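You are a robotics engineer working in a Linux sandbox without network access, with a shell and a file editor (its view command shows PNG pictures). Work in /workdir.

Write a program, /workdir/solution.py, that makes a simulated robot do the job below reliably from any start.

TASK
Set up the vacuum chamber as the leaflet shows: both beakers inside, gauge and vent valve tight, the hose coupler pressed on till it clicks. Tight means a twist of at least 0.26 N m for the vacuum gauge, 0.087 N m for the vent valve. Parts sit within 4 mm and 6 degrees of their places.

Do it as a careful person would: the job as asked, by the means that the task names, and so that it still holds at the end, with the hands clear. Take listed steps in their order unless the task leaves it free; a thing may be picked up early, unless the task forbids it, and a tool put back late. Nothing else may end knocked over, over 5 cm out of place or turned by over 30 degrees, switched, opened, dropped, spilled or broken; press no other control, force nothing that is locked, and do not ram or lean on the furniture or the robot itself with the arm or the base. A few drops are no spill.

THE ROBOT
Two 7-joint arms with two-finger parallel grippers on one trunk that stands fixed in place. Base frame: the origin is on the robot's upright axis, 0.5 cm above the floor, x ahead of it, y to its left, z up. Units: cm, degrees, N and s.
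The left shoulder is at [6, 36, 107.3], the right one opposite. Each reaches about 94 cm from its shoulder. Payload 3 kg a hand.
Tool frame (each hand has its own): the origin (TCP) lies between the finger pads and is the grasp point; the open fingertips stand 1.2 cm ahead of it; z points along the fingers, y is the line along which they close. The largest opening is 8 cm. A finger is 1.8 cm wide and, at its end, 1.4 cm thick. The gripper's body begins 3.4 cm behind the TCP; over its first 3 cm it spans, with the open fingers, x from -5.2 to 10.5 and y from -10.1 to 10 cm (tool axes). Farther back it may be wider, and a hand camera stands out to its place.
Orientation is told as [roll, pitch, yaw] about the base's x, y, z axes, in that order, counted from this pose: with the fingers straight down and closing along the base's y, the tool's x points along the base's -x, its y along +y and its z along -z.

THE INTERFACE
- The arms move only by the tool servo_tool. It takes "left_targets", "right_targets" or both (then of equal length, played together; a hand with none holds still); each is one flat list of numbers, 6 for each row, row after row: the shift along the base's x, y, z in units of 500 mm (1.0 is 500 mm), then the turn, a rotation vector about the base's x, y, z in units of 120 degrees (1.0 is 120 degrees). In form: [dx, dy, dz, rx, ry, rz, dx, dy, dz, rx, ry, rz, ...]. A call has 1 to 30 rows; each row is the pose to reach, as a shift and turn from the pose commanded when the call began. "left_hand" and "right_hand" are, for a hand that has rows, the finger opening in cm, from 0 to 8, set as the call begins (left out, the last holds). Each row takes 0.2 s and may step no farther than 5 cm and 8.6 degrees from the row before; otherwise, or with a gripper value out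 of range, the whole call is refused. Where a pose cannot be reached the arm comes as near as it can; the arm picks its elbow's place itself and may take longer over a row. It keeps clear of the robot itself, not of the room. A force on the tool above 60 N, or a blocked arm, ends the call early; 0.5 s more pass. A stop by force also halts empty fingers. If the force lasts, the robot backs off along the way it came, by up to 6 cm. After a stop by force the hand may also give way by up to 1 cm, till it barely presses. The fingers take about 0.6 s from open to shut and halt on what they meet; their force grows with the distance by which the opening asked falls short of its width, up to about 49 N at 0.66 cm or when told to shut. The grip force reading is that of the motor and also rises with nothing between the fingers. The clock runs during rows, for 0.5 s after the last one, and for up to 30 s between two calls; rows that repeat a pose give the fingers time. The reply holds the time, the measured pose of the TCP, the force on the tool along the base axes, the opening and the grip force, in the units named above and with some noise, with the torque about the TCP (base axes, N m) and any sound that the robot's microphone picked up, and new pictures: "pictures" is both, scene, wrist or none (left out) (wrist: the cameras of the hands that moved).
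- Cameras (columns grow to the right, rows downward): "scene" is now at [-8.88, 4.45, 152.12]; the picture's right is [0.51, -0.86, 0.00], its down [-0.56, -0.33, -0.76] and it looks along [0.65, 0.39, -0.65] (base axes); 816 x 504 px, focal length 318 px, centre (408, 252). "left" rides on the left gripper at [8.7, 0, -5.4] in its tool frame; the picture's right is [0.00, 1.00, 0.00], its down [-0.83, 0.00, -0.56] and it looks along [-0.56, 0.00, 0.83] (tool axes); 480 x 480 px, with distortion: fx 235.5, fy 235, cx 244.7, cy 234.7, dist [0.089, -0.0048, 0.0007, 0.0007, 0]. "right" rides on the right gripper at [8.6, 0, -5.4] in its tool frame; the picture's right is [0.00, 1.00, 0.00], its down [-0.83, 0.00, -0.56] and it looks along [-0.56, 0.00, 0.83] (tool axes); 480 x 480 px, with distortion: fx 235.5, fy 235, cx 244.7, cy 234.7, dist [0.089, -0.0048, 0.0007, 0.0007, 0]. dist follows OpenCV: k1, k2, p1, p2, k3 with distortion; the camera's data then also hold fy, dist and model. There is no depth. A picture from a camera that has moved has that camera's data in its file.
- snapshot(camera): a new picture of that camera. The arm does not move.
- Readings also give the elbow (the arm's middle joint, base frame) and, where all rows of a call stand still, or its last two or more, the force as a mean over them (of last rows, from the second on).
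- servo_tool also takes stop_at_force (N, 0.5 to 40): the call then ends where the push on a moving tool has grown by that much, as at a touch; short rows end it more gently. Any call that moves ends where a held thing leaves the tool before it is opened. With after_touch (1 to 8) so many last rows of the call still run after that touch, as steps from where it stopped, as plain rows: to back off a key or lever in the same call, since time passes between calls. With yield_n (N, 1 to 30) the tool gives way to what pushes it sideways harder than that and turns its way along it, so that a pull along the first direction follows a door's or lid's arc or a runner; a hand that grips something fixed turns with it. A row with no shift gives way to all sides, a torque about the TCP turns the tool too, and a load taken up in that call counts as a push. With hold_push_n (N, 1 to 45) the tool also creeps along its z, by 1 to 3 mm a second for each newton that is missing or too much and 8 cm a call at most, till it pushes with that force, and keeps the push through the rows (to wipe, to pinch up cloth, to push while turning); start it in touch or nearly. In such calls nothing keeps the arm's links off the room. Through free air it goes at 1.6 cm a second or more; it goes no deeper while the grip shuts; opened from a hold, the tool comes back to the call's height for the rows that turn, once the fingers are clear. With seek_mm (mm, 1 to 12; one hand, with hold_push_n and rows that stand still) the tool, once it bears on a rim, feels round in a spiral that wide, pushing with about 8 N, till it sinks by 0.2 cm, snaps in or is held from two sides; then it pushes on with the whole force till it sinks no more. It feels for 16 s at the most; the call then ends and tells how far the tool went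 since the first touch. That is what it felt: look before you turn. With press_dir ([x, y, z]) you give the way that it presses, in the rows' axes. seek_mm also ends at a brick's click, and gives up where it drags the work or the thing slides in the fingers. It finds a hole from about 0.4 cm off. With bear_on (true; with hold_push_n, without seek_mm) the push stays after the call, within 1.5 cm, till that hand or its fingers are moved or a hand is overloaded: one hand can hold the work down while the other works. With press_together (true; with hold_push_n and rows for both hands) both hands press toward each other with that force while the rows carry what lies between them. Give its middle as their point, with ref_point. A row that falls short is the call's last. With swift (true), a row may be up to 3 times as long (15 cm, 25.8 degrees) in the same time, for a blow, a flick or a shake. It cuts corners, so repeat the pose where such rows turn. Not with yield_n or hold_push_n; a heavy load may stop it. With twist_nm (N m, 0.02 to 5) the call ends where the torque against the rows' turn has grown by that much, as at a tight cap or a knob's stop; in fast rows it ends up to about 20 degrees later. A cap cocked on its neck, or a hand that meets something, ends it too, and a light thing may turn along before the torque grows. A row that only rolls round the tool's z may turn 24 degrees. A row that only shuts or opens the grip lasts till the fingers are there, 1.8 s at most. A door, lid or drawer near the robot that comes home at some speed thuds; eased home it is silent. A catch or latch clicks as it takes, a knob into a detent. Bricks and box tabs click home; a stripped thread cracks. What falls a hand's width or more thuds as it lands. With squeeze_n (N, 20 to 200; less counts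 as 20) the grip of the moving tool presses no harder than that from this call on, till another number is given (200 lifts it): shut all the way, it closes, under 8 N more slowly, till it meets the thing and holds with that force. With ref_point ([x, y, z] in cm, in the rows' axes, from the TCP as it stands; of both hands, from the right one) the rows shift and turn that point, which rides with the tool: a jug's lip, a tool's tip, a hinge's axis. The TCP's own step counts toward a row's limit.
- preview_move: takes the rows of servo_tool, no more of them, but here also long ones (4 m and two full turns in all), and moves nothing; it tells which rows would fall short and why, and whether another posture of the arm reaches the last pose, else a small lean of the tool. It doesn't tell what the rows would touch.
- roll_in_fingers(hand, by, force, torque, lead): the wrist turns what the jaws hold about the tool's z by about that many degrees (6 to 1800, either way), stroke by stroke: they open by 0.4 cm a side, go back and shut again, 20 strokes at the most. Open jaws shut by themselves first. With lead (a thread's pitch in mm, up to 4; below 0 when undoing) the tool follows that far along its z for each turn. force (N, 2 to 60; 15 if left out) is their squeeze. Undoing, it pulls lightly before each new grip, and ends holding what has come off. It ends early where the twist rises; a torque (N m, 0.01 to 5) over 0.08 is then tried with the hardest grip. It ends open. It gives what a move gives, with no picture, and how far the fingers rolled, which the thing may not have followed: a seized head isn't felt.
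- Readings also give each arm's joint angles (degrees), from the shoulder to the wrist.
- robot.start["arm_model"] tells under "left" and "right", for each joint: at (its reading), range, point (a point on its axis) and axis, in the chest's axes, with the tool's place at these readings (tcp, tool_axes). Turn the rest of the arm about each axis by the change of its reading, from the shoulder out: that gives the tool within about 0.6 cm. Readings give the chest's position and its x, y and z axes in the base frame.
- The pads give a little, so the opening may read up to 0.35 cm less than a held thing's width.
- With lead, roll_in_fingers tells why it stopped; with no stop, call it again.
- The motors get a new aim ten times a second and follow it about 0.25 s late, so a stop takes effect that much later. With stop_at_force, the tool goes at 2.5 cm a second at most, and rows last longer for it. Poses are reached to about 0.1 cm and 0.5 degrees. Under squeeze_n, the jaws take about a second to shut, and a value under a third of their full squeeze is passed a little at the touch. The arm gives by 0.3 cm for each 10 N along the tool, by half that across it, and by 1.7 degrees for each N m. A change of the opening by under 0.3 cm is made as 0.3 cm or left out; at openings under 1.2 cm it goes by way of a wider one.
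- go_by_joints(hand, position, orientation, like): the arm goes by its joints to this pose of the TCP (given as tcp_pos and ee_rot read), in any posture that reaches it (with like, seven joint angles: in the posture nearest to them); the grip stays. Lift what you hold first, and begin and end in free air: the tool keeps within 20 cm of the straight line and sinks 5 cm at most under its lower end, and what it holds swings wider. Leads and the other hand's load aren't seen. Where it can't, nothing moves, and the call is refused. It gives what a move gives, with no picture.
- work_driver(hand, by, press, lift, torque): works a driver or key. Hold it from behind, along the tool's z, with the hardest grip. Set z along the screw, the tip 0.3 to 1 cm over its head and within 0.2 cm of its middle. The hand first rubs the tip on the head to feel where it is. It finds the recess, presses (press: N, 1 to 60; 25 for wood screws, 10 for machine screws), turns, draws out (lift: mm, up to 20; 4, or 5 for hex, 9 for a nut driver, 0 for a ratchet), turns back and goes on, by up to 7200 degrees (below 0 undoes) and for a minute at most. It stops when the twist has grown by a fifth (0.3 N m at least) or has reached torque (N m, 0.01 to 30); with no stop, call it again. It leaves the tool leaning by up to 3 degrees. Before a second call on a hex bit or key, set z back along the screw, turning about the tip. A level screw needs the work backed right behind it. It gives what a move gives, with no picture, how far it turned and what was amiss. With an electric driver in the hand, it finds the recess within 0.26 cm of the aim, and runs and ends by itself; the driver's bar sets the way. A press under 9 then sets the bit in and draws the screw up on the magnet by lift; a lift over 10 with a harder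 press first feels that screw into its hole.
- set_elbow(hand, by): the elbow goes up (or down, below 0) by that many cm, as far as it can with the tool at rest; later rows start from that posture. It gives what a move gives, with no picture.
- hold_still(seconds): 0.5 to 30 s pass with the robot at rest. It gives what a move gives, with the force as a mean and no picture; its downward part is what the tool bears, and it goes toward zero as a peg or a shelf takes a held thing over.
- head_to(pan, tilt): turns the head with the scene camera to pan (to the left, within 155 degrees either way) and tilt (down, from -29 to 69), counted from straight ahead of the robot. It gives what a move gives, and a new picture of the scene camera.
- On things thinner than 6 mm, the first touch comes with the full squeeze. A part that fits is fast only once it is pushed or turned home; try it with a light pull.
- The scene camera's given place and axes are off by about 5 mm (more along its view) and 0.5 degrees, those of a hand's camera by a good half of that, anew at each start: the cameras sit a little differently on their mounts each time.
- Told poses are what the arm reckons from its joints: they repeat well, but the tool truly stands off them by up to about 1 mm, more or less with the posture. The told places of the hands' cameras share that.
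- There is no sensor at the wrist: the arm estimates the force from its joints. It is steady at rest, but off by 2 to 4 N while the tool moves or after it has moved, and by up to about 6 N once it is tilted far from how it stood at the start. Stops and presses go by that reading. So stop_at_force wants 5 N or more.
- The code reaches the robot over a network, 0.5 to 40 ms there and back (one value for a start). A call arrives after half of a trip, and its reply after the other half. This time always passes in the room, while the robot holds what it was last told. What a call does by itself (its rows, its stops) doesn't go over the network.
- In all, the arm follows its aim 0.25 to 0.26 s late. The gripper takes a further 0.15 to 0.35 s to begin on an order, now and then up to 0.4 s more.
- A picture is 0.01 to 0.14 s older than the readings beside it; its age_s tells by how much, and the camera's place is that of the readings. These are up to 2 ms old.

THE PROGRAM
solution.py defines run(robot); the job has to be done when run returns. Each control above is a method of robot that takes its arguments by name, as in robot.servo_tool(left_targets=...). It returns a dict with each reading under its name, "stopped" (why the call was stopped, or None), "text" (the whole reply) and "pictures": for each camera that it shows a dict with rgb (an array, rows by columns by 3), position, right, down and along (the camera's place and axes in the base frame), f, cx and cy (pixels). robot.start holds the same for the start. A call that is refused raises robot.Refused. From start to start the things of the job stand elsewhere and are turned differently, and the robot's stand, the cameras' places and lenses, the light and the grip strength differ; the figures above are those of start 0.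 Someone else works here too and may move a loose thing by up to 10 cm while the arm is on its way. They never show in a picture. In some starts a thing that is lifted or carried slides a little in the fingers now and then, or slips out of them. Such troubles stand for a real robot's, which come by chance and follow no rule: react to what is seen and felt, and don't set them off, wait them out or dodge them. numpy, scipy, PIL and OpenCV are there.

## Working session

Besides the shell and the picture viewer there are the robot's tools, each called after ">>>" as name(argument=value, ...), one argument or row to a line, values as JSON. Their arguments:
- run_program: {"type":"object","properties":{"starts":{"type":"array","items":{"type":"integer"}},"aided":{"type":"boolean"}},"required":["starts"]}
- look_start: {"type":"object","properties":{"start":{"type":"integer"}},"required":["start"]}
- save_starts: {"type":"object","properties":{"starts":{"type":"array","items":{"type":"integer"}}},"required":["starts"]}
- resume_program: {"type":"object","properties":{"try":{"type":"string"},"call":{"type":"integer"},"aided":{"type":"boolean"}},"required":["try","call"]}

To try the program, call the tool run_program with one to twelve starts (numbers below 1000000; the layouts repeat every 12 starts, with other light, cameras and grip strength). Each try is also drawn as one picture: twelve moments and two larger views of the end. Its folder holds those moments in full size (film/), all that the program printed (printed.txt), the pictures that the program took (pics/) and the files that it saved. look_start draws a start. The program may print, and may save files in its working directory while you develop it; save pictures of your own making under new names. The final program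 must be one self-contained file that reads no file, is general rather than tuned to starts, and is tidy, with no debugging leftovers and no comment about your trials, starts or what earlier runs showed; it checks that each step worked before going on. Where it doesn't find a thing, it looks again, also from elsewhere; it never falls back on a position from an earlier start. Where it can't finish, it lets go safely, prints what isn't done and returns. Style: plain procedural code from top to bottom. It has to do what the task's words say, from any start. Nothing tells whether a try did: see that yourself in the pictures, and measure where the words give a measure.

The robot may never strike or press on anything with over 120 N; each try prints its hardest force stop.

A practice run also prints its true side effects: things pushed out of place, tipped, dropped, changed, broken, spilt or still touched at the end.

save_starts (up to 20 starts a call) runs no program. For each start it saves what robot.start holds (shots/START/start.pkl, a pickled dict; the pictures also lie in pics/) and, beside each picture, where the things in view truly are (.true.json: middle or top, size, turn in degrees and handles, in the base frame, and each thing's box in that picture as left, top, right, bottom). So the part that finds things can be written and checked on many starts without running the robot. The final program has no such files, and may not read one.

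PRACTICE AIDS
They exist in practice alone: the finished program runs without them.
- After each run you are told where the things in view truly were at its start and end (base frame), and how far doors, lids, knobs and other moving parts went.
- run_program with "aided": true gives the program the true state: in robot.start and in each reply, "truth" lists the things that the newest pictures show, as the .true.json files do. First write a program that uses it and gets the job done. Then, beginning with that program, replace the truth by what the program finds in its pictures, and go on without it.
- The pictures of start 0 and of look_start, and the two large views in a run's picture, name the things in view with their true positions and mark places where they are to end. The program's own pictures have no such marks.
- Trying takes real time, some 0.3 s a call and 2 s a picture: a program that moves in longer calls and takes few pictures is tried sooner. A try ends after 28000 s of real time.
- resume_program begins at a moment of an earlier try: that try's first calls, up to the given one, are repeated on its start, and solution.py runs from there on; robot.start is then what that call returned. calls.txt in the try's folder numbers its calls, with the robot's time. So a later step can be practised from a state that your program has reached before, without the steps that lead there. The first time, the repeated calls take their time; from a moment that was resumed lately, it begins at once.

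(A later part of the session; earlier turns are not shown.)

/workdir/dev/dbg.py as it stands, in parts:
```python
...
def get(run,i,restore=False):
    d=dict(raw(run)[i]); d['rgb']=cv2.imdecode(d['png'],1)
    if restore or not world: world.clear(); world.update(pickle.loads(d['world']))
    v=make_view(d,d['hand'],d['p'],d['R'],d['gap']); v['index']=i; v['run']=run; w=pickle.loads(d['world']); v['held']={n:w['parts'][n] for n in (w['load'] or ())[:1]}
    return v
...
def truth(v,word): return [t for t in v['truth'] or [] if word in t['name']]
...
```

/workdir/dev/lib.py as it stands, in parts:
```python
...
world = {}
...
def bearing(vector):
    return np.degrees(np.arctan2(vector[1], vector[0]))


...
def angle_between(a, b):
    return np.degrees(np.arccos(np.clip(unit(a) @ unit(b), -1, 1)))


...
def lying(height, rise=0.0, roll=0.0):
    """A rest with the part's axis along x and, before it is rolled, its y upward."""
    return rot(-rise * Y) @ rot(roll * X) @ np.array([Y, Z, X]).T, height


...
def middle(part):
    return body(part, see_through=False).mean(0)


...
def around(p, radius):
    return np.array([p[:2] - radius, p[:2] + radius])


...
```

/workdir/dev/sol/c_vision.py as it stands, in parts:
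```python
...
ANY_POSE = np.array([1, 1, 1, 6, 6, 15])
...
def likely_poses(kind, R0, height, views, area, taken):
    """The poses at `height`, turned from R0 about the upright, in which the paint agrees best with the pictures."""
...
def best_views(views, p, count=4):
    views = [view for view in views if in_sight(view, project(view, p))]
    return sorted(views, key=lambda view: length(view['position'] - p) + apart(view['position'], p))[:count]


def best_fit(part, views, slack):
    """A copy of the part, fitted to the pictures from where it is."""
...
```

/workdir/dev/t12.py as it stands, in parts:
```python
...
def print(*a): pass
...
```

```bash
cd /workdir/dev; cat sol/g_steps.py
```

```text
# ---------------------------------------------------------------- taking and setting down

FEELING = ((0, 0), (1, 0), (-1, 0), (0, 1), (0, -1), (2, 0), (-2, 0), (1, 1), (-1, -1), (1, -1), (-1, 1))


def take(plan, views):
    """Closes the fingers on a part, after a last look from just above it."""
    hand, name, parts = plan['hand'], plan['name'], world['parts']
    before = dict(parts[name])
    p, R = plan['grasp']
    use(hand)
    travel(hand, at_height(p, max(p[2] + 4, body(before)[:, 2].max() + 3)), R, plan['opening'])
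    view, trial = picture(hand), dict(before)
    fit([trial], [view], TOUCH_UP, (10, 6, 4, 2))
    if trial['match'] < 0.33 or length(middle(trial) - middle(before)) > 0.5:
        raise Setback(f'the {name} has moved')
    refit(name, views + [view], TOUCH_UP)
    p, R = compose(pose_of(parts[name]), relative(pose_of(before), plan['grasp']))
    if correct(hand, at_height(p, max(p[2], plan['grasp'][0][2] - 0.05)), R, step=0.4, stop_at_force=10):
        raise Setback(f'the fingers met something beside the {name}')
    grip(hand, name, plan['width'])
    world['load'], world['width'] = (name, relative(measured(hand), pose_of(parts[name]))), plan['width']
    world['riders'] = {other: relative(measured(hand), pose_of(parts[other])) for other in riders_on(name)}


def riders_on(name):
    """The beakers that go along with the named part."""
    parts = world['parts']
    return [other for other in BEAKERS if name == 'carrier' and apart(middle(parts[other]), parts[name]['p']) < 8]


def grip(hand, name, width):
    stay(hand, 8, opening=0, squeeze_n=SQUEEZE.get(name.split()[-1], 200))
    if not max(width - 0.55, width / 2 - 0.15) < reading(hand, 'finger_gap') < width + 0.3:
        stay(hand, 4, opening=width + 1)
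        raise Setback(f'the fingers did not close on the {name}')


def let_go(hand):
    for name, hold in world['riders'].items():
        world['parts'][name]['p'], world['parts'][name]['R'] = compose(measured(hand), hold)
    world.update(load=None, riders={})
    stay(hand, 5, opening=min(reading(hand, 'finger_gap') + 1.1, 8))
    shift(hand, 4 * Z, step=1.0)


def tool_for(p, R):
    """The tool's pose that gives the held part this pose."""
    return compose((p, R), relative(world['load'][1], (0 * Z, LEVEL)))


def touch_down(hand, p, R):
    """Lowers the held part over a place till it is borne. Gives how high it then stands over that place."""
    part = world['parts'][world['load'][0]]
    correct(hand, *tool_for(at_height(p, part['p'][2]), R), step=0.5)
    if part['p'][2] - p[2] < 2.5 or not shift(hand, (p[2] + 2 - part['p'][2]) * Z, step=0.5, stop_at_force=9):
        shift(hand, (p[2] - 0.9 - part['p'][2]) * Z, step=0.15, stop_at_force=7)
    if part['p'][2] - p[2] < 0.9:
        move(hand, at_height(world['aim'][hand][0], measured(hand)[0][2] - 0.25), step=0.2)
    return part['p'][2] - p[2]


def insert(hand, p, R, tolerance, feel):
    """Lowers the held part into its seat, feeling around where it lands too high. Tells whether it is down."""
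    name, across = world['load'][0], unit(at_height(world['aim'][hand][1][:, 1], 0))
    places, heights = [p + feel * (a * np.cross(Z, across) + b * across) for a, b in FEELING], []
    for place in places:
        if touch_down(hand, place, R) > tolerance and name == 'lid':
            measure_load(picture(hand))
        heights.append(world['parts'][name]['p'][2] - p[2])
        if heights[-1] < tolerance:
            return True
        shift(hand, 1.2 * Z, step=0.5)
    return min(heights) < tolerance + 0.12 and touch_down(hand, places[np.argmin(heights)], R) < tolerance + 0.15


def carry(plan, base=None):
    """Carries the held part over its goal. Gives the goal, measured anew where it belongs to a base."""
    hand, name, parts = plan['hand'], plan['name'], world['parts']
    p, R = plan['goal']
    from_pot = at_height(middle(parts[name]) - parts['pot']['p'], 0)
    if name == 'lid' and 17 < length(from_pot) < 19.8:
        shift(hand, (19.8 - length(from_pot)) * unit(from_pot) + 2 * Z, step=0.5)
    shift(hand, 2 * Z, step=0.5)
    below = obstacles(name)
    below = below[apart(below, p) < footprint(parts[name]) + 1.5]
    hover = (max(below[:, 2].max(initial=0) - p[2], 0.5) + 2) * Z
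    if base:
        offset, (tool_p, tool_R) = relative(pose_of(parts[base]), (p, R)), plan['release']
        views = [look_from(hand, tool_p + beside(hand, tool_p, tool_R) + hover + 4 * Z, tool_R)]
        measure_load(views[0])
        if not refit(base, views):
            views = locate(base, hand)
        p = compose(pose_of(parts[base]), offset)[0]
    travel(hand, *tool_for(p + hover, R))
    view = picture(hand)
    measure_load(view)
    if base:
        if not refit(base, views + [view], TOUCH_UP):
            locate(base, hand)
            travel(hand, *tool_for(compose(pose_of(parts[base]), offset)[0] + hover, R))
        p = compose(pose_of(parts[base]), offset)[0]
    correct(hand, *tool_for(p + hover, R), step=0.5, turn=4)
    return p, R


def plan_rest(name, ways, away_from=None):
    """Plans to rest a part on a free place of the table from where it can be brought to its seat.

    A valve that stands on its knob is let go so far tipped that it falls on its side.
    """
    part, next_hands, plans = world['parts'][name], placing_hands(name), []
    for rest in TIPPING_OVER * bool(part['R'][2, 2] < -0.7) + SHAPES[part['kind']]['rests']:
        for hand in sorted({way['hand'] for way in ways}):
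            goals = resting_goals(part, rest, hand, next_hands, away_from)
            plans += transfers(name, [way for way in ways if way['hand'] == hand], goals)
        if plans:
            break
    return sorted(plans, key=lambda plan: plan['total'])


def set_down(plan):
    hand, name = plan['hand'], plan['name']
    if touch_down(hand, *carry(plan)) > 2:
        world['blocked'].append(middle(world['parts'][name]))
        raise Setback(f'the {name} met something on the table')
    let_go(hand)
    world['parts'][name]['p'], world['parts'][name]['R'] = plan['goal']


def put_aside(name, views, away_from=None):
    """Moves a part to a free place of the table. Tells whether there was a way."""
    world['awkward'].append(dict(world['parts'][name]))
    plan = first_in_reach(plan_rest(name, picks(world['parts'][name]), away_from))
    if plan:
        take(plan, views)
        set_down(plan)
    return bool(plan)


def recover():
    """After a setback: sets down what the hand still holds, and raises the hand."""
    hand = world['hand']
    for _ in range(4):
        try:
            if world['load'] and world['load'][0] != 'pot':
                name, part = world['load'][0], world['parts'][world['load'][0]]
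                ways = [dict(hand=hand, grasp=measured(hand), width=float(reading(hand, 'finger_gap')), cost=0)]
                as_it_is = part['R'], (part['p'][2] - body(part)[:, 2].min()) / world['scale']
                plans = plan_rest(name, ways) or transfers(name, ways, resting_goals(part, as_it_is, hand, HANDS))
                if plans:
                    travel(hand, *tool_for(plans[0]['goal'][0] + 3 * Z, plans[0]['goal'][1]))
                shift(hand, (world['table'] - 1.5 - body(part)[:, 2].min()) * Z, step=0.3, stop_at_force=8)
            let_go(hand)
            return
        except Setback:
            continue


# ---------------------------------------------------------------- the steps of the job

JOB = ('carrier', *BEAKERS, 'gasket', 'lid', 'gauge', 'valve', 'coupler')
TIGHT = {'gauge': 0.26, 'valve': 0.087}
# For each kind of part: what it goes on, the places there, how high it may stand over them, the step of feeling.
SEATS = {
    'carrier': ('pot', [POT_FLOOR * Z], 0.4, 0.25),
    'beaker': ('carrier', [SOCKET_FLOOR * Z + side * SOCKET * X for side in (-1, 1)], 0.45, 0.2),
    'gasket': ('pot', [(POT_RIM - GASKET_SKIRT) * Z], 0.3, 0.18),
    'lid': ('gasket', [GASKET_SKIRT * Z], 0.3, 0.2),
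    'gauge': ('lid', [(BAR_TOP - 0.55) * Z], 0.18, 0.12),
    'valve': ('lid', [(BAR_TOP - 0.65) * Z - PORT_SPACING * X], 0.18, 0.12),
    'coupler': ('lid', [NIPPLE_FOOT * Z + PORT_SPACING * X], 0.6, 0.14),
}
# For these steps: the hands that have to reach the pot, and the pot_cost that is easy and that is bearable.
POT_REACH = {'carrier': (['left'], 7, 14), 'beaker': (['left'], 4, 5), 'gasket': (HANDS, 2, 6)}


def free_seats(name):
    parts = world['parts']
    base, offsets = SEATS[parts[name]['kind']][:2]
    seats = [parts[base]['p'] + world['scale'] * parts[base]['R'] @ offset for offset in offsets]
    return [seat for seat in seats if all(apart(seat, twin['p']) > 3 for twin in twins_of(name))]


def seat_goals(name):
    """The lid's bar goes in line with the beakers, its nipple to the right; the coupler's barb faces the pump."""
    parts, kind = world['parts'], world['parts'][name]['kind']
    if kind == 'carrier':
        spins = [(-90, 0), (90, 0)]
    elif kind == 'lid':
        spins = [(wrap(bearing(parts['first beaker']['p'] - parts['second beaker']['p']) + 90, 180) - 90, 0)]
    elif kind == 'coupler':
        spins = [(barb - 90, (wrap(barb + 20 - world['barb']) / 50) ** 2) for barb in ALL_ROUND
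                 if heading(barb) @ parts['lid']['R'][:, 0] > -0.6]
    else:
        spins = [(spin, 0) for spin in ALL_ROUND]
    return [(seat, rot(spin * Z), cost) for seat in free_seats(name) for spin, cost in spins]


def plans_to_seat(name):
    return transfers(name, [pick for pick in picks(world['parts'][name]) if pick['good']], seat_goals(name))


def seated(name):
    part = world['parts'][name]
    sideways, above = min((apart(part['p'], seat), part['p'][2] - seat[2]) for seat in free_seats(name))
    if name == 'coupler':
        return world['clicked'] and sideways < 0.8
    lean = 10 if name in TIGHT else 5 if part['kind'] == 'beaker' else 2
    leeway = 0.35 if name in ('lid', *TIGHT) else 0.5
    return sideways < leeway and -0.8 < above < 0.35 and angle_between(part['R'][:, 2], Z) < lean


def placing_hands(name):
    """The hands that are best placed to set the part into its seat."""
    points, lean = obstacles(name), 45 * (name in TIGHT)
    p = free_seats(name)[0] + UPRIGHT_GRIPS[world['parts'][name]['kind']][0] * Z
    costs = {hand: min(spot_cost(hand, p, tool_axes(yaw, lean), 4, points) for yaw in ALL_ROUND) for hand in HANDS}
    return [hand for hand in HANDS if costs[hand] <= min(costs.values()) + 1]


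def loose_parts():
    return [name for name in JOB[:-1] if name not in world['installed']]


def slide_pot(freeing=None):
    """Draws the pot by its rim over the table, with what stands in it."""
    parts, views = world['parts'], locate('pot')
    check_neighbours('pot', views)
    ways, goals = picks(parts['pot']), pot_goals(freeing=freeing)
    for pick in ways if goals else []:
        lever = np.cross(pick['grasp'][0] - parts['pot']['p'], unit(goals[0][0] - parts['pot']['p']))[2]
        pick['cost'] += abs(lever) / 2
    plan = first_in_reach(transfers('pot', ways, goals))
    if not plan:
        raise Setback('there is no way to slide the pot')
    take(plan, views)
    start = parts['pot']['p']
    try:
        if shift(plan['hand'], at_height(plan['goal'][0] - start, 0.1), step=0.5, stop_at_force=30):
            raise Setback('the pot met something')
    finally:
        parts['pot']['p'], parts['pot']['R'] = at_height(parts['pot']['p'], start[2]), LEVEL
        for name in world['installed']:
            parts[name]['p'] = parts[name]['p'] + parts['pot']['p'] - start
    let_go(plan['hand'])
    measure_stack(plan['hand'])


def push_pot(freeing):
    """Pushes the pot by its wall, with all that is on it, away from a part that lies too close to be taken."""
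    parts, ways = world['parts'], []
    start, points = parts['pot']['p'], obstacles()
    for goal, _, cost in pot_goals(freeing=freeing):
        yaw, p = bearing(goal - start), start + 7.5 * Z - 10.4 * unit(goal - start)
        for hand, R in [(hand, R) for hand in HANDS for R in (tool_axes(yaw, 55), tool_axes(yaw + 180, -62))]:
            effort = spot_cost(hand, p, R, 5, points) + posture_cost(hand, p + goal - start, R)
            ways.append((cost + effort, hand, p, R, goal - start))
    if not any(np.isfinite(way[0]) for way in ways):
        raise Setback(f'the {freeing} lies too close to the pot')
    _, hand, p, R, by = min(ways, key=lambda way: way[0])
    ahead = unit(by)
    use(hand)
    travel(hand, p - 3 * ahead, R, 5)
    move(hand, p + by + 0.7 * ahead, step=0.5, stop_at_force=30)
    for name in ['pot'] + world['installed']:
        parts[name]['p'] = parts[name]['p'] + max((measured(hand)[0] - p) @ ahead - 0.7, 0) * ahead
    shift(hand, -4 * ahead, step=1.0)
    measure_stack(hand)


def measure_stack(hand):
    """Finds the pot, and what is installed in it, again after it has moved and turned."""
    parts = world['parts']
    bases = {name: SEATS[parts[name]['kind']][0] for name in world['installed']}
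    poses = {name: relative(pose_of(parts[base]), pose_of(parts[name])) for name, base in bases.items()}
    edge = 'gasket' if 'gasket' in bases else 'pot'
    R, views = parts[edge]['R'], locate(edge, hand)
    parts[edge]['R'], parts['pot']['p'] = R, at_height(parts[edge]['p'], parts['pot']['p'][2])
    for name, base in bases.items():
        parts[name]['p'], parts[name]['R'] = compose(pose_of(parts[base]), poses[name])
        refit(name, views)


def pot_near(hands, easy, bearable):
    """Tells whether the pot is within the hands' reach. If not, slides it nearer or clears its way."""
    parts = world['parts']

    def attainable(*left_out):
        goals = pot_goals(*left_out)
        return goals[0][0] if goals else parts['pot']['p']

    now, best = pot_cost(parts['pot']['p'], hands), pot_cost(attainable(), hands)
    if now <= easy or now <= min(bearable, best + 2):
        return True
    name = min(loose_parts(), key=lambda name: pot_cost(attainable(name), hands) + footprint(parts[name]) / 4)
    if best > bearable and pot_cost(attainable(name), hands) < best - 1:
        way = (attainable(name) * 2 + parts['pot']['p']) / 3
        if put_aside(name, locate(name), way):
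            return False
    if best < now - 2:
        slide_pot()
    return best >= now - 2


def make_room(name):
    """Moves aside what keeps the fingers from a part: a loose neighbour, the pot, or what is in the pot's way."""
    parts, part = world['parts'], world['parts'][name]
    gaps = {other: apart(body(parts[other]), middle(part)).min() for other in loose_parts() if other != name}
    neighbours, ways = sorted(gaps, key=lambda other: gaps[other] + 2 * footprint(parts[other])), len(picks(part))
    for other in neighbours:
        if len(picks(part, other)) > ways and put_aside(other, locate(other), middle(part)):
            return
    if 9 < apart(middle(part), parts['pot']['p']) < 24:
        if pot_goals(freeing=name):
            (push_pot if 'gasket' in world['installed'] else slide_pot)(name)
            return
        for other in neighbours:
            goals = pot_goals(other, freeing=name)
            if goals and put_aside(other, locate(other), goals[0][0]):
                return
    if len(world['hose']) > 1:
        world['hose'] = world['hose'][:1]  # Away from the coupler, the hose is limp and may be brushed aside.
    elif not any(put_aside(other, locate(other), middle(part)) for other in neighbours if gaps[other] < 14):
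        raise Setback(f'there is no way to take the {name}')


def press_home(hand):
    """Pushes the coupler straight down, ever harder, till it clicks."""
    free = reading(hand, 'ft_force') * (1, 1, 0)
    for _ in range(24):
        force = reading(hand, 'ft_force')
        if world['clicked'] or force[2] > 51:
            break
        shift(hand, 0.008 * (force - free) * (1, 1, 0) - (0.4 if force[2] < 35 else 0.15) * Z, step=0.15)
    move(hand, *measured(hand), step=0.4)


def ease(name, views):
    """Betters matters for a part that cannot go straight to its seat. A beaker in the pot comes out on the carrier."""
    if put_aside(name, views):
        return
    if name in BEAKERS and on_pot(world['parts'][name]):
        world['installed'] = []
        name = 'carrier'
        if put_aside(name, locate(name)):
            return
    make_room(name)


def ready_for(name):
    """Tells whether all is ready for the part to be brought to its seat. If not, does something about it."""
    parts, part = world['parts'], world['parts'][name]
    if name == 'lid' and not on_pot(part) and not seated('gasket'):
        world['installed'].pop()
        return False
    for beaker in riders_on(name):
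        views = locate(beaker)
        if beaker in riders_on(name) and not seated(beaker):
            ease(beaker, views)
            return False
    if name == BEAKERS[0] and not (on_pot(part) or picks(part)) and picks(parts[BEAKERS[1]]):
        parts.update({one: dict(parts[other], name=one) for one, other in (BEAKERS, BEAKERS[::-1])})
        return False
    return part['kind'] not in POT_REACH or on_pot(part) or not upright(part) or pot_near(*POT_REACH[part['kind']])


def place_part(name):
    """One round of bringing a part to its place. Tells whether it is there."""
    if not ready_for(name):
        return False
    kind = world['parts'][name]['kind']
    base, _, tolerance, feel = SEATS[kind]
    likely = plans_to_seat(name) or picks(world['parts'][name])
    views = locate(name, likely[0]['hand'] if likely else None)
    if seated(name):
        return True
    check_neighbours(name, views)
    plan = first_in_reach(plans_to_seat(name))
    if not plan or (kind == 'lid' and not seated('gasket')):
        if ready_for(name):
            ease(name, views)
        return False
    take(plan, views)
    hand, goal = plan['hand'], carry(plan, base)
    if kind == 'lid' and not seated('gasket'):
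        raise Setback('the gasket has left its seat')
    if not insert(hand, *goal, tolerance, feel):
        raise Setback(f'the {name} did not go into its place')
    if kind == 'coupler':
        press_home(hand)
    let_go(hand)
    views = locate(name, hand)
    if kind != 'gasket':
        refit(base, views, ANY_POSE if kind == 'lid' else ON_SUPPORT)
    return seated(name)


def twist_tight(hand, needed):
    """Turns on in small steps. Tells whether the twist, read against the relaxed wrist, is well over what is needed."""
    p = world['aim'][hand][0]
    for _ in range(5):
        move(hand, p, rot(-2 * Z) @ measured(hand)[1], turn=1.1)
        loaded = reading(hand, 'ft_torque')[2]
        move(hand, p, measured(hand)[1])
        twist = loaded - reading(hand, 'ft_torque')[2]
        if not needed + 0.1 < twist < needed + 0.28:
            break
    return twist > needed + 0.1


def bear_down(hand, p, depth):
    """Aims that far under p and eases the push to the side that comes with it."""
    before = reading(hand, 'ft_force')
    move(hand, at_height(world['aim'][hand][0], p[2] - depth), measured(hand)[1], step=0.3)
    if depth > 0.5:
        shift(hand, 0.012 * at_height(reading(hand, 'ft_force') - before, 0))


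def turn_fitting(hand, name, p, yaw, end):
    """One stroke with the fitting in the fingers. Gives the yaw that was reached and whether the fitting is tight.

    Near the thread's end the stroke is slow, and the gauge is borne down on so that the lid does not turn along.
    """
    slow = world['turned'][name] + yaw - end > 950
    for _ in range(12):
        bear_down(hand, p, 1.0 if slow and name == 'gauge' else 0.12)
        pace, before = 1.5 if slow else 5, reading(hand, 'ft_torque')[2]
        goal = tool_axes(max(end, yaw - min(101, 28 * pace)))
        stopped, tight = move(hand, world['aim'][hand][0], goal, turn=pace, twist_nm=0.35), False
        if stopped or reading(hand, 'ft_torque')[2] - before > 0.3:
            bear_down(hand, p, 1.0 if name == 'gauge' else 0.6)
            slow, tight = True, twist_tight(hand, TIGHT[name])
        yaw += wrap(bearing(-measured(hand)[1][:, 0]) - yaw)
        if tight or yaw < end + 2:
            break
    return yaw, tight


def screw_in(name):
    """Screws the fitting that stands in its port tight, stroke by stroke. Tells whether it is."""
    parts = world['parts']
    hand = nearer_hand(parts[name]['p'])
    refit('lid', locate(name, hand))
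    if not seated(name):
        return False
    part = parts[name]
    height, width = world['scale'] * np.array(UPRIGHT_GRIPS[name][:2])
    p = at_height(free_seats(name)[0], part['p'][2] + height)
    centre = middle_yaw(hand, p)
    if name == 'gauge':
        end, opening = centre - 90, 6.4
    else:
        end, opening = centre - 50 + wrap(bearing(parts['lid']['R'][:, 0]) - centre, 180), width + 0.8
    for count in range(10 if name == 'gauge' else 17):
        start = end + (20 + (bearing(part['R'][:, 0]) - end - 20) % 180 if name == 'gauge' else 100)
        if count:
            move(hand, p, tool_axes(start))
        else:
            travel(hand, p + 4 * Z, tool_axes(start), opening)
            if move(hand, p, step=0.4, stop_at_force=10):
                raise Setback(f'the fingers met something beside the {name}')
        grip(hand, name, width)
        if count == 0 or name == 'gauge':
            p = at_height((p + measured(hand)[0]) / 2, p[2])
        yaw, tight = turn_fitting(hand, name, p, start, end)
        world['turned'][name] += start - yaw
        p = p - (start - yaw) / 360 * 0.11 * Z
        part.update(p=p - height * Z, R=rot(yaw * Z))
        move(hand, p, measured(hand)[1], step=0.3)
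        stay(hand, 5, opening=opening)
        if tight:
            break
    shift(hand, 4 * Z, step=1.0)
    refit('lid', locate(name, hand))
    return tight and seated(name)


def fit_fitting(name):
    """One round of setting a fitting into its port and screwing it tight. Tells whether it is."""
    if apart(world['parts'][name]['p'], free_seats(name)[0]) > 1.5:
        world['turned'][name] = 0
    return (world['turned'][name] or place_part(name)) and screw_in(name)


def assemble():
    """Works at the first part of the job that is not installed, round after round, till none is left."""
    rounds, reason = dict.fromkeys(JOB, 0), ''
    while len(world['installed']) < len(JOB):
        name = JOB[len(world['installed'])]
        rounds[name] += 1
        if rounds[name] > 15:
            raise Unfinished(reason or f'the {name} did not come right')
        try:
            if fit_fitting(name) if name in TIGHT else place_part(name):
                world['installed'].append(name)
            reason = ''
        except Setback as setback:
            reason = str(setback)
            print('Trying again:', reason)
            recover()


def run(robot):
    world.update(robot=robot, reply=robot.start, parts={}, installed=[], turned={}, clicked=False, load=None,
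                 riders={}, hand='left', table=74.0, scale=1.0, grey={}, hose=[], blocked=[], awkward=[])
    world.update(aim={hand: measured(hand) for hand in HANDS}, mount={hand: np.zeros(6) for hand in HANDS})
    try:
        explore()
        assemble()
        print('The chamber is set up.')
    except (Unfinished, Setback) as trouble:
        print(f'Stopped: {trouble}. Not done:', ', '.join(name for name in JOB if name not in world['installed']))
        recover()
    for hand in HANDS:
        try:
            park(hand)
        except Setback as trouble:
            print(f'The {hand} hand is not back at its side: {trouble}.')
```

```bash
cd /workdir/dev; cat sol/z_debug.py; cat after.py t17.py t14.py lg tr ed.py
```

```text
# ======== development only
import pickle, traceback, sys, time as _time
np.set_printoptions(precision=2, suppress=True, linewidth=200)
_D = dict(views=[], calls=0, truth={}, depth=0, snaps=[])
_NAMES={'vacuum pot':'pot','cup carrier':'carrier','silicone beaker':'beaker','rim gasket':'gasket','chamber lid':'lid','vacuum gauge':'gauge','vent valve':'valve','hose coupler':'coupler','fittings holder':'holder'}
_CEN={'pot':5.25,'carrier':4.5,'beaker':4,'gasket':.8,'lid':3,'gauge':3.65,'valve':2.4,'coupler':2,'holder':1.8}
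_LOG=[]
_LIMIT=2200
class _TimeUp(Exception): pass
def _log(*a):
    with open('log.txt','a') as f: f.write('%4d %5.0f '%(_D['calls'],world['reply']['time'])+' '*_D['depth']+' '.join(str(x) for x in a)+'\n')
def _err(name):
    part=world['parts'][name]; c=part['p']+part['R']@(_CEN[part['kind']]*Z+(.6*Y if part['kind']=='coupler' else 0))
    ts=_D['truth'].get(part['kind'])
    s='%s c%s y%d t%.1f m%d'%(name,c,bearing(part['R'][:,0]),angle_between(part['R'][:,2],Z),100*part.get('match',0))
    if ts:
        t=min(ts,key=lambda t:length(t['centre']-c)); s+=' | err %s y%s t%s'%(c-t['centre'],t['yaw'],t['tilt'])
    return s
class _Robot:
    def __init__(s,r): s.r=r; s.start=r.start; s.Refused=r.Refused
    def __getattr__(s,n):
        def f(**k):
            if world['reply']['time']-s.start['time']>_LIMIT or _time.time()-_D['t0']>_LIMIT*2.4: raise _TimeUp()
            r=getattr(s.r,n)(**k); _D['calls']+=n!='preview_move'
            new={}
            for t in r.get('truth') or []:
                if t['name'] in _NAMES: new.setdefault(_NAMES[t['name']],[]).append(t)
            _D['truth'].update(new)
            if n=='preview_move':
                if 'fall short' in r['text']: _log('PREVIEW',r['text'][:130])
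            else:
                h=k.get('hand') or ('left' if 'left_targets' in k else 'right')
                if n!='servo_tool': _log(n,world['reply'][h+'_joint angles'],'->',r[h+'_joint angles'])
                with open('trace.txt','a') as f: f.write('%d %.1f (%d) %s n%d %s p%s r%s F%s T%s g%s %s J%s\n'%(_D['calls'],r['time'],_time.time()-_D['t0'],h[0],len(k.get(h+'_targets',[]))//6,{a:(round(b,2) if isinstance(b,float) else b) for a,b in k.items() if 'targets' not in a} or '',r[h+'_tcp_pos'],r[h+'_ee_rot'],r[h+'_ft_force'],r[h+'_ft_torque'],r[h+'_finger_gap'],(r['stopped'] or '')[:18],[int(j) for j in r[h+'_joint angles']]))
                extra=[l[:110] for l in r['text'].split('\n') if l.startswith('heard') or 'out of reach' in l]
                if r['stopped'] or extra: _log('!',(r['stopped'] or '')[:70],extra or '',r[h+'_tcp_pos'],'F',r[h+'_ft_force'],'Tz',r[h+'_ft_torque'][2])
            return r
        return f
def _wrap(n,after=None,before=None):
    g=globals(); f=g[n]
    def w(*a,**k):
        if before: _log(n,before(*a,**k))
        _D['depth']+=1
        try: r=f(*a,**k)
        except (Setback,Unfinished) as e:
            _log(n,'RAISED',e); raise
        finally: _D['depth']-=1
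        if after: _log(n,'->',after(r,*a,**k))
        return r
    g[n]=w
def _plan(p):
    if not p: return None
    f=lambda q:'%s yaw %d lean %d'%(q[0],swing_and_yaw(p['hand'],*q)[1],angle_between(q[1][:,2],-Z))
    return '%s %s w%.1f o%.1f %s => %s cost %.1f/%.1f'%(p['hand'],p['name'],p['width'],p['opening'],f(p['grasp']),f(p['release']),p['cost'],p['total'])
def _keep(v,hand):
    d={k:x for k,x in v.items() if k not in('image','free','rgb','contrast','held')}; d['png']=cv2.imencode('.png',v['rgb'],[cv2.IMWRITE_PNG_COMPRESSION,3])[1]; d['call']=_D['calls']; d['truth']=world['reply'].get('truth')
    d['world']=pickle.dumps({k:x for k,x in world.items() if k not in('robot','reply')}); _D['views'].append(d); v['index']=len(_D['views'])-1
    return v
_picture=picture
def picture(hand): return _keep(_picture(hand),hand)
_wrap('explore',lambda r:'T %.2f scale %.3f '%(world['table'],world['scale'])+''.join('\n      '+_err(n) for n in world['parts']))
_wrap('first_in_reach',lambda r,plans:'%s of %d'%(_plan(r),len(plans)))
_wrap('refit',lambda r,n,views,*a:'%s v%s %s'%(r,[v.get('index') for v in views],_err(n)))
_wrap('search',lambda r,n,*a,**k:'%s %s'%(r,_err(n)))
_wrap('measure_load',lambda r,v:'v%s hold %s %s '%(v['index'],world['load'][1][0],rotvec(world['load'][1][1]))+_err(world['load'][0]))
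_wrap('take',lambda r,p,v:'gap %s hold %s %s'%(reading(p['hand'],'finger_gap'),world['load'][1][0],rotvec(world['load'][1][1])))
_wrap('touch_down',lambda r,h,p,*a:'%.2f off %s F %s '%(r,(world['parts'][world['load'][0]]['p']-p)[:2],reading(h,'ft_force')))
_wrap('insert',lambda r,h,p,*a:'%s off %s '%(r,world['parts'][world['load'][0]]['p']-p)+_err(world['load'][0]))
_wrap('twist_tight',lambda r,h,t:r)
_wrap('turn_fitting',lambda r,h,n,p,yaw,*a:'%s by %d to %d'%(r[1],yaw-r[0],world['turned'][n]+yaw-r[0]))
_wrap('seated',lambda r,n:'%s %s'%(r,[world['parts'][n]['p']-s for s in free_seats(n)]))
_wrap('press_home',lambda r,h:world['clicked'])
for _n in ('place_part','screw_in','slide_pot','put_aside','pot_near','make_room','push_pot'): _wrap(_n,lambda r,*a,**k:r,lambda *a,**k:a[0] if a else '')
_wrap('recover',None,lambda:world['load'] and world['load'][0])
_carry=carry
def carry(plan,base=None):
    if '_SETS' in globals() and 'rng' not in _D:
        _D['rng']=np.random.default_rng(int(world['table']*1e4)); _D['drops']=list(_SETS[_D['rng'].integers(len(_SETS))])
    if base and plan['name'] in _D.get('drops',[]):
        _D['drops'].remove(plan['name']); h=plan['hand']; shift(h,2*Z,step=.5); rng=_D['rng']; q,R=plan['release']
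        off=rng.uniform(1.5,4+footprint(world['parts'][plan['name']]))*heading(bearing(world['aim'][h][0]-q)+rng.uniform(-60,60)); q=q+off
        travel(h,at_height(q,clear_height(q,R,world['load'],4)+2),R)
        n=world['load'][0]; world['load']=None; stay(h,6,opening=min(8,plan['width']+2))
        world['parts'][n]['p'][2]-=body(world['parts'][n])[:,2].min()-world['table']; _log('PRACTICE DROP',n,off)
        raise Setback('practice drop '+n)
    return _carry(plan,base)
_run=run
def run(robot):
    t0=_time.process_time(); _D['t0']=_time.time()
    if robot.start['time']>1 and '_STATE' in globals():
        import base64,zlib
        saved=pickle.loads(zlib.decompress(base64.b64decode(_STATE))); 
        globals().update(explore=lambda:world.update({k:v for k,v in saved.items() if k not in('aim','load')}))
    try: _run(_Robot(robot))
    except Exception: _log(traceback.format_exc()); print(traceback.format_exc()[-200:])
    [pickle.dump(_D['views'][i:i+60],open('views%d.pkl'%(i//60),'wb')) for i in range(0,len(_D['views']),60)]
    print('cpu %.0f s, real %.0f s, %d pictures'%(_time.process_time()-t0,_time.time()-_D['t0'],len(_D['views'])))
# after.py RUN: the two pictures after the last practice drop of each start
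from dbg import *
import re
ims=[]
for d in sorted(glob.glob('../runs/%s_start*'%sys.argv[1])):
    s=d.split('start')[1]
    if len(sys.argv)>2 and s not in sys.argv[2:]: continue
    L=open(d+'/log.txt').read().split('\n'); I=[i for i,l in enumerate(L) if 'PRACTICE DROP' in l]
    if not I: continue
    name=re.search(r'DROP (.*) \[',L[I[-1]]).group(1)
    l=[l for l in L[I[-1]:] if 'refit' in l and name in l]
    if not l: continue
    idx=eval(re.search(r'v(\[.*?\])',l[0]).group(1))
    for i in idx[:2]:
        v=get(sys.argv[1]+':'+s,i,True); ims.append(draw(v,[],330,world['parts']['pot']['p']+8*Z,17))
    print(s,name,idx,[(np.round(t['centre']-world['parts']['pot']['p'],1),t['tilt']) for t in truth(v,name.split()[-1])])
sheet(ims,4)
# search on the pictures after the last practice drop
from dbg import *
import re
ims=[]
for d in sorted(glob.glob('../runs/%s_start*'%sys.argv[1])):
    s=d.split('start')[1]
    if len(sys.argv)>2 and s not in sys.argv[2:]: continue
    L=open(d+'/log.txt').read().split('\n'); I=[i for i,l in enumerate(L) if 'PRACTICE DROP' in l]
    name=re.search(r'DROP (.*) \[',L[I[-1]]).group(1)
    l=[l for l in L[I[-1]:] if 'refit' in l and name in l]
    idx=eval(re.search(r'v(\[.*?\])',l[0]).group(1))
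    for ids in (idx[:2],[idx[0]+2,idx[1]+2]):
        V=[get(sys.argv[1]+':'+s,i,i==ids[0]) for i in ids]; t0=time.time()
        ok=search(name,V,around(middle(world['parts'][name]),20)); part=world['parts'][name]; t1=time.time()
        P=plans_to_seat(name) if ok else []
        print(s,name,ids,ok,'m%.2f'%part['match'],middle(part)-world['parts']['pot']['p'],'t%d'%angle_between(part['R'][:,2],Z),'%.1fs'%(t1-t0),len(picks(part)),[round(float(p['total']),1) for p in P[:3]])
from dbg import *
import pickle
r=raw(sys.argv[1])[int(sys.argv[2])]; world.clear(); world.update(pickle.loads(r['world'])); name=sys.argv[3]
part=world['parts'][name]; pts=obstacles(name)
print(part['p'],bearing(part['R'][:,2]))
for p,R,w,lean,good in grasps(part):
    for h in HANDS:
        pc=posture_cost(h,p,R); pc2=posture_cost(h,at_height(p, max(p[2] + 8, pts[:, 2].max() + 8)),R)
        c={n:clearance(h,p,R,w+1,body(q)) for n,q in world['parts'].items() if n!=name}; n=min(c,key=c.get)
        if np.isfinite(pc) and c[n]>0.0: print(h,p,'w%.1f'%w,'yaw %d'%swing_and_yaw(h,p,R)[1],lean,'pc %.1f %.1f'%(pc,pc2),n,'%.2f'%c[n], 'all %.2f'%clearance(h,p,R,w+1,pts))
#!/bin/sh
# lg run start from to
awk -v a=${3:-0} -v b=${4:-99999} '$1+0>=a && $1+0<=b' /workdir/runs/$1_start$2/log.txt | tr -s ' ' | sed 's/\[ /[/g; s/ \]/]/g' | cut -c1-${5:-190}
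#!/bin/sh
# tr run start from to
awk -v a=$3 -v b=$4 '$1+0>=a && $1+0<=b' /workdir/runs/$1_start$2/trace.txt | sed "s/ ([0-9]*)//; s/, /,/g; s/'//g; s/stopped in //; s/: /:/g" | cut -c1-${5:-150}
def sub(f,*pairs):
    p='/workdir/dev/sol/'+f+'.py'; s=open(p).read()
    for a,b in zip(pairs[::2],pairs[1::2]):
        assert s.count(a)==1,(f,s.count(a),a); s=s.replace(a,b)
    open(p,'w').write(s)
def func(f,name,text):
    import re
    p='/workdir/dev/sol/'+f+'.py'; s=open(p).read()
    m=re.search(r'^def %s\(.*?(?=^\n\n|\Z)'%name,s,re.S|re.M); assert m,name
    end=m.end()+(2 if not text.strip() else 0)
    open(p,'w').write(s[:m.start()]+(text.strip('\n')+'\n' if text.strip() else '')+s[end:])
```

```bash
cd /workdir/dev; python3 after.py 030 96 97 104 98 110; for s in 96; do grep -n "PRACTICE" ../runs/030_start$s/log.txt; tail -25 ../runs/030_start$s/log.txt | cut -c1-170; done
```

```text
104 gasket [56, 57] [(array([-0.1,  5.1,  8.4]), 61)]
110 lid [75, 76] [(array([ 1.2, -1.1, 14. ]), 4)]
96 second beaker [41, 42] [(array([-0. ,  4.5,  5.1]), 0), (array([-3.1, -1.9,  4.1]), 98)]
97 second beaker [62, 63] [(array([ 3.6,  7.6, 14.5]), 0), (array([ 0.3, -4.7,  5. ]), 0)]
98 lid [78, 79] [(array([ 3.2, -6.1, 14. ]), 0)]
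82: 130   352  PRACTICE DROP second beaker [0.11 3.75 0.  ]
 112   303   touch_down -> 0.01 off [0.   0.09] F [1.2 2.8 2.3] 
 112   303  insert -> True off [0.   0.09 0.01] first beaker c[78.74 41.75 78.45] y30 t0.2 m69 | err [ 0.04  0.05 -0.05] y-87.0 t0
 118   316  refit -> True v[36, 37] first beaker c[78.69 41.73 78.52] y30 t0.7 m86 | err [-0.01  0.03  0.02] y-87.0 t0
 118   316  refit -> True v[36, 37] carrier c[78.73 37.1  78.41] y-89 t0.4 m80 | err [-0.07 -0.   -0.09] y90.0 t0
 118   316  seated -> True [array([-0.05, -0.04,  0.08]), array([-0.13,  9.17,  0.13])]
 118   316 place_part -> True
 118   316 place_part second beaker
 118   316  pot_near ['left']
 118   316  pot_near -> True
 122   328  refit -> True v[38, 39] second beaker c[75.27 60.6  77.47] y14 t0.1 m92 | err [-0.03  0.   -0.03] y159.0 t0
 122   328  seated -> False [array([-3.52, 28.09, -0.92])]
 122   328  first_in_reach -> left second beaker w5.2 o7.4 [75.28 60.61 80.68] yaw -90 lean 0 => [78.79 32.51 81.6 ] yaw -90 lean 0 cost 0.6/2.9 of 12
 125   339   refit -> True v[38, 39, 40] second beaker c[75.28 60.59 77.5 ] y14 t0.1 m94 | err [-0.02 -0.01  0.  ] y159.0 t0
 127   345  take -> gap 4.99 hold [ 0.01 -0.03  7.19] [-142.68 -109.51   -0.01]
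 130   352  PRACTICE DROP second beaker [0.11 3.75 0.  ]
 130   352  place_part RAISED practice drop second beaker
 130   352 recover None
 132   355 place_part second beaker
 137   368  refit -> False v[41, 42] second beaker c[78.93 36.29 77.47] y14 t0.3 m94 | err [ 3.33  0.99 -0.03] y-113.0 t98
 137   368  search -> False second beaker c[78.93 36.29 77.47] y14 t0.3 m94 | err [ 3.33  0.99 -0.03] y-113.0 t98
 142   380  search -> False second beaker c[78.93 36.29 77.47] y14 t0.3 m94 | err [ 3.33  0.99 -0.03] y-113.0 t98
 175   465  search -> False second beaker c[78.93 36.29 77.47] y14 t0.3 m94 | err [ 3.33  0.99 -0.03] y-113.0 t98
 209   566  search -> False second beaker c[78.93 36.29 77.47] y14 t0.3 m94 | err [ 3.33  0.99 -0.03] y-113.0 t98
 209   566  place_part RAISED the second beaker was not found
 209   566 recover None
```

View /workdir/pics/m.png

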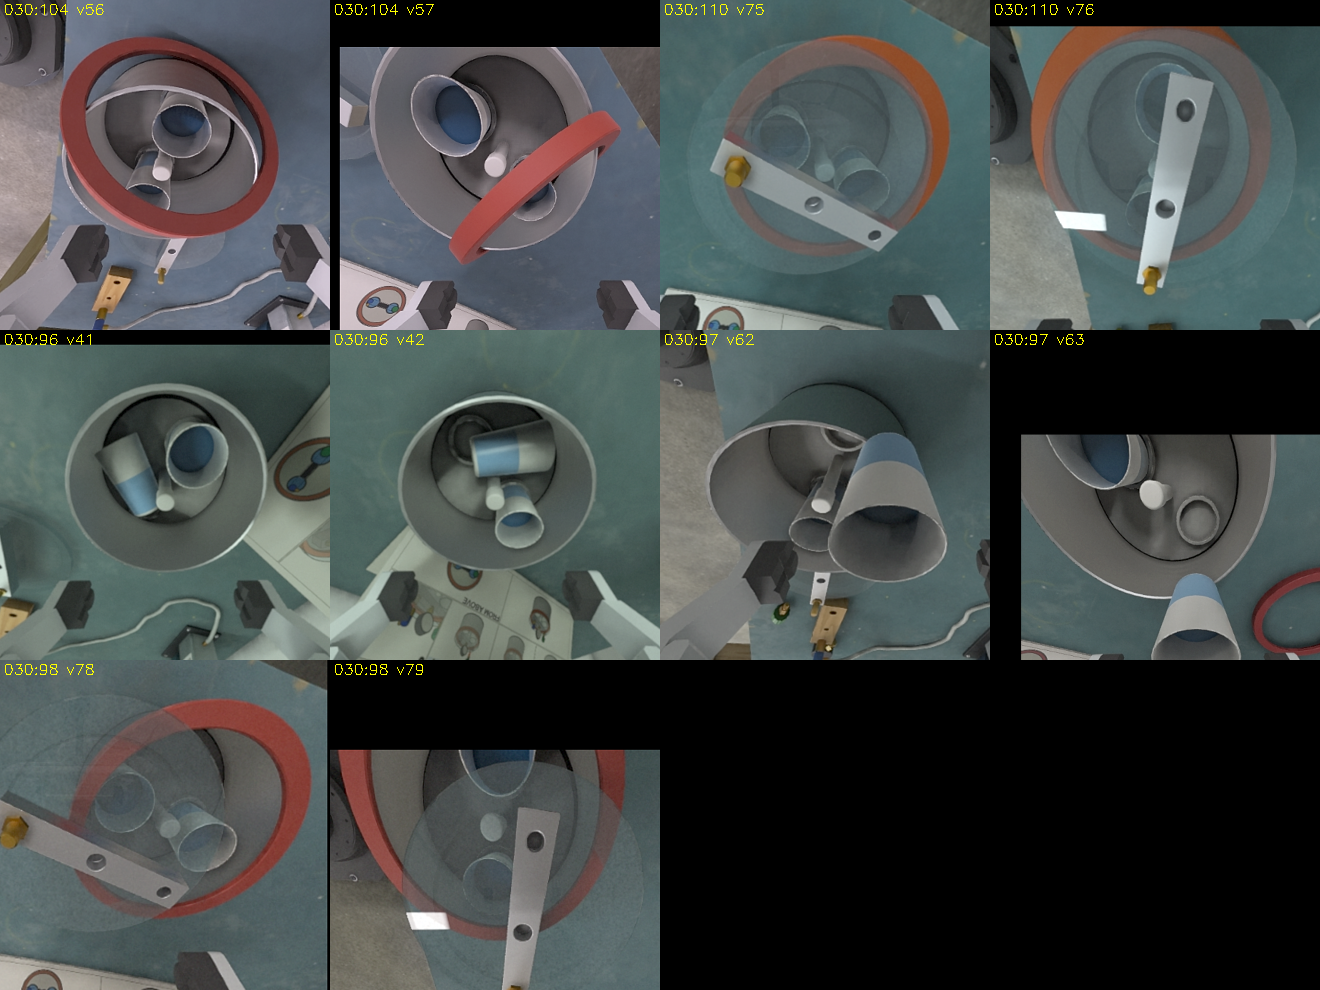

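```bash
cd /workdir/dev; cat dbg.py; cat > t18.py <<'E'
from dbg import *
V=[get('030:96',i,i==41) for i in (41,42)]
name='second beaker'; parts=world['parts']
print(truth(V[0],'beaker'), parts['pot']['p'], world['table'])
area=around(middle(parts[name]),20)
for R0,h in [lying(2.7,4.4),lying(4.3,4.4),lying(4.6,-8)]:
    for p,R,paint in likely_poses('beaker',R0,world['table']+h,V,area,[parts['first beaker']['p']]):
        t=dict(name=name,kind='beaker',p=p,R=R); m0=middle(t); t=best_fit(t,best_views(V,m0),ANY_POSE)
        print(h,p,int(bearing(R[:,2])),'%.3f'%paint,'->',t['p'],int(bearing(t['R'][:,2])),int(angle_between(t['R'][:,2],Z)),'%.2f'%t['match'])
E
python3 t18.py
```

```text
import pickle,glob,sys,copy,time
exec(open('/workdir/dev/lib.py').read())
from zoom import sheet
np.set_printoptions(precision=2,suppress=True,linewidth=200)
_C={}
def raw(run):
    if run not in _C:
        d=glob.glob('/workdir/runs/%s_start%s'%tuple(run.split(':')))[0]
        _C[run]=[v for f in sorted(glob.glob(d+'/views*.pkl')) for v in pickle.load(open(f,'rb'))]
    return _C[run]
def get(run,i,restore=False):
    d=dict(raw(run)[i]); d['rgb']=cv2.imdecode(d['png'],1)
    if restore or not world: world.clear(); world.update(pickle.loads(d['world']))
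    v=make_view(d,d['hand'],d['p'],d['R'],d['gap']); v['index']=i; v['run']=run; w=pickle.loads(d['world']); v['held']={n:w['parts'][n] for n in (w['load'] or ())[:1]}
    return v
def draw(v,parts=(),size=400,at=None,half=6):
    im=(255*(v['rgb'][:,:,::-1]/255.)**.7).astype(np.uint8)
    c,s=np.array([240.,240]),size/480
    if at is not None:
        c=project(v,np.array(at,float)); s=size/2/(half*v['f']/length(at-v['position']))
    im=cv2.warpAffine(im,np.array([[s,0,size/2-s*c[0]],[0,s,size/2-s*c[1]]]),(size,size),flags=cv2.INTER_CUBIC)
    for part,col in zip(parts,[(0,255,255),(255,0,255),(0,255,0),(255,255,0)]*3):
        P,_,_,_,seen=outline_in(v,part)
        for q in (project(v,P[seen])-c)*s+size/2: cv2.circle(im,(int(q[0]),int(q[1])),1,col,-1)
    cv2.putText(im,'%s v%d'%(v['run'],v['index']),(3,14),0,.5,(0,255,255)); return im
def truth(v,word): return [t for t in v['truth'] or [] if word in t['name']]
def drawfit(v,part,size=400,half=None):
    at=middle(part); half=half or footprint(part)*1.5+1
    im=draw(v,[],size,at,half); c=project(v,at); s=size/2/(half*v['f']/length(at-v['position']))
    e=find_edges(v,part,unhidden(v,part),2)
    if e:
        for q,sh,w in zip((project(v,e[0])-c)*s+size/2,e[2],e[3]): cv2.circle(im,(int(q[0]),int(q[1])),2,(0,0,255) if w<.2 else (0,255,0) if abs(sh)<1 else (0,255,255),-1)
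    cv2.putText(im,'m%d'%(100*part['match']),(3,30),0,.5,(0,255,255)); return im
if __name__=='__main__':
    ims=[]
    for a in sys.argv[2:]:
        run,idx,*names=a.split('/')
        for i in idx.split(','):
            v=get(run,int(i),True); ims.append(draw(v,[p for n,p in world['parts'].items() if any(k in n for k in names)],int(sys.argv[1])))
    sheet(ims,1600//int(sys.argv[1]))
[{'name': 'silicone beaker', 'centre': [78.7, 41.7, 78.5], 'size': [5.2, 4.9, 8.0], 'yaw': -87.0, 'tilt': 0, 'foot_top_z': [74.5, 82.5]}, {'name': 'silicone beaker', 'centre': [75.6, 35.3, 77.5], 'size': [5.2, 4.9, 8.0], 'yaw': -113.0, 'tilt': 98, 'foot_top_z': [73.5, 81.6]}] [78.72 37.16 73.45] 73.45451701436338
2.7 [78.4  36.75 76.15] -120 0.161 -> [78.34 36.41 77.16] -119 82 0.31
2.7 [76.09 34.44 76.15] 15 0.158 -> [75.94 34.32 77.16] 13 85 0.35
2.7 [79.39 45.66 76.15] -75 0.149 -> [79.13 45.72 76.16] -71 84 0.16
2.7 [79.06 31.47 76.15] 135 0.127 -> [79.44 31.89 75.54] 141 77 0.37
2.7 [81.7  42.36 76.15] 150 0.120 -> [81.87 42.62 76.18] 150 85 0.09
4.3 [77.74 37.08 77.75] -120 0.178 -> [77.92 36.71 78.57] -122 86 0.29
4.3 [76.42 33.45 77.75] 75 0.168 -> [76.84 33.27 78.94] 74 88 0.31
4.3 [79.39 45.33 77.75] -75 0.150 -> [78.12 45.12 78.74] -73 83 0.35
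4.3 [90.61 48.3  77.75] -59 0.128 -> [90.24 48.89 78.48] -71 87 0.18
4.3 [81.7  42.36 77.75] 150 0.119 -> [80.85 41.39 77.55] 144 86 0.12
4.6 [78.07 36.75 78.05] -120 0.176 -> [78.08 36.12 78.22] -118 98 0.31
4.6 [76.09 34.44 78.05] 14 0.163 -> [75.55 34.74 78.15] 8 92 0.35
4.6 [79.06 44.67 78.05] -45 0.144 -> [79.47 44.67 78.05] -51 98 0.17
4.6 [90.28 47.97 78.05] -45 0.120 -> [89.33 48.01 79.17] -58 89 0.16
4.6 [81.7  42.36 78.05] 150 0.110 -> [81.79 42.77 77.93] 154 98 0.16
```

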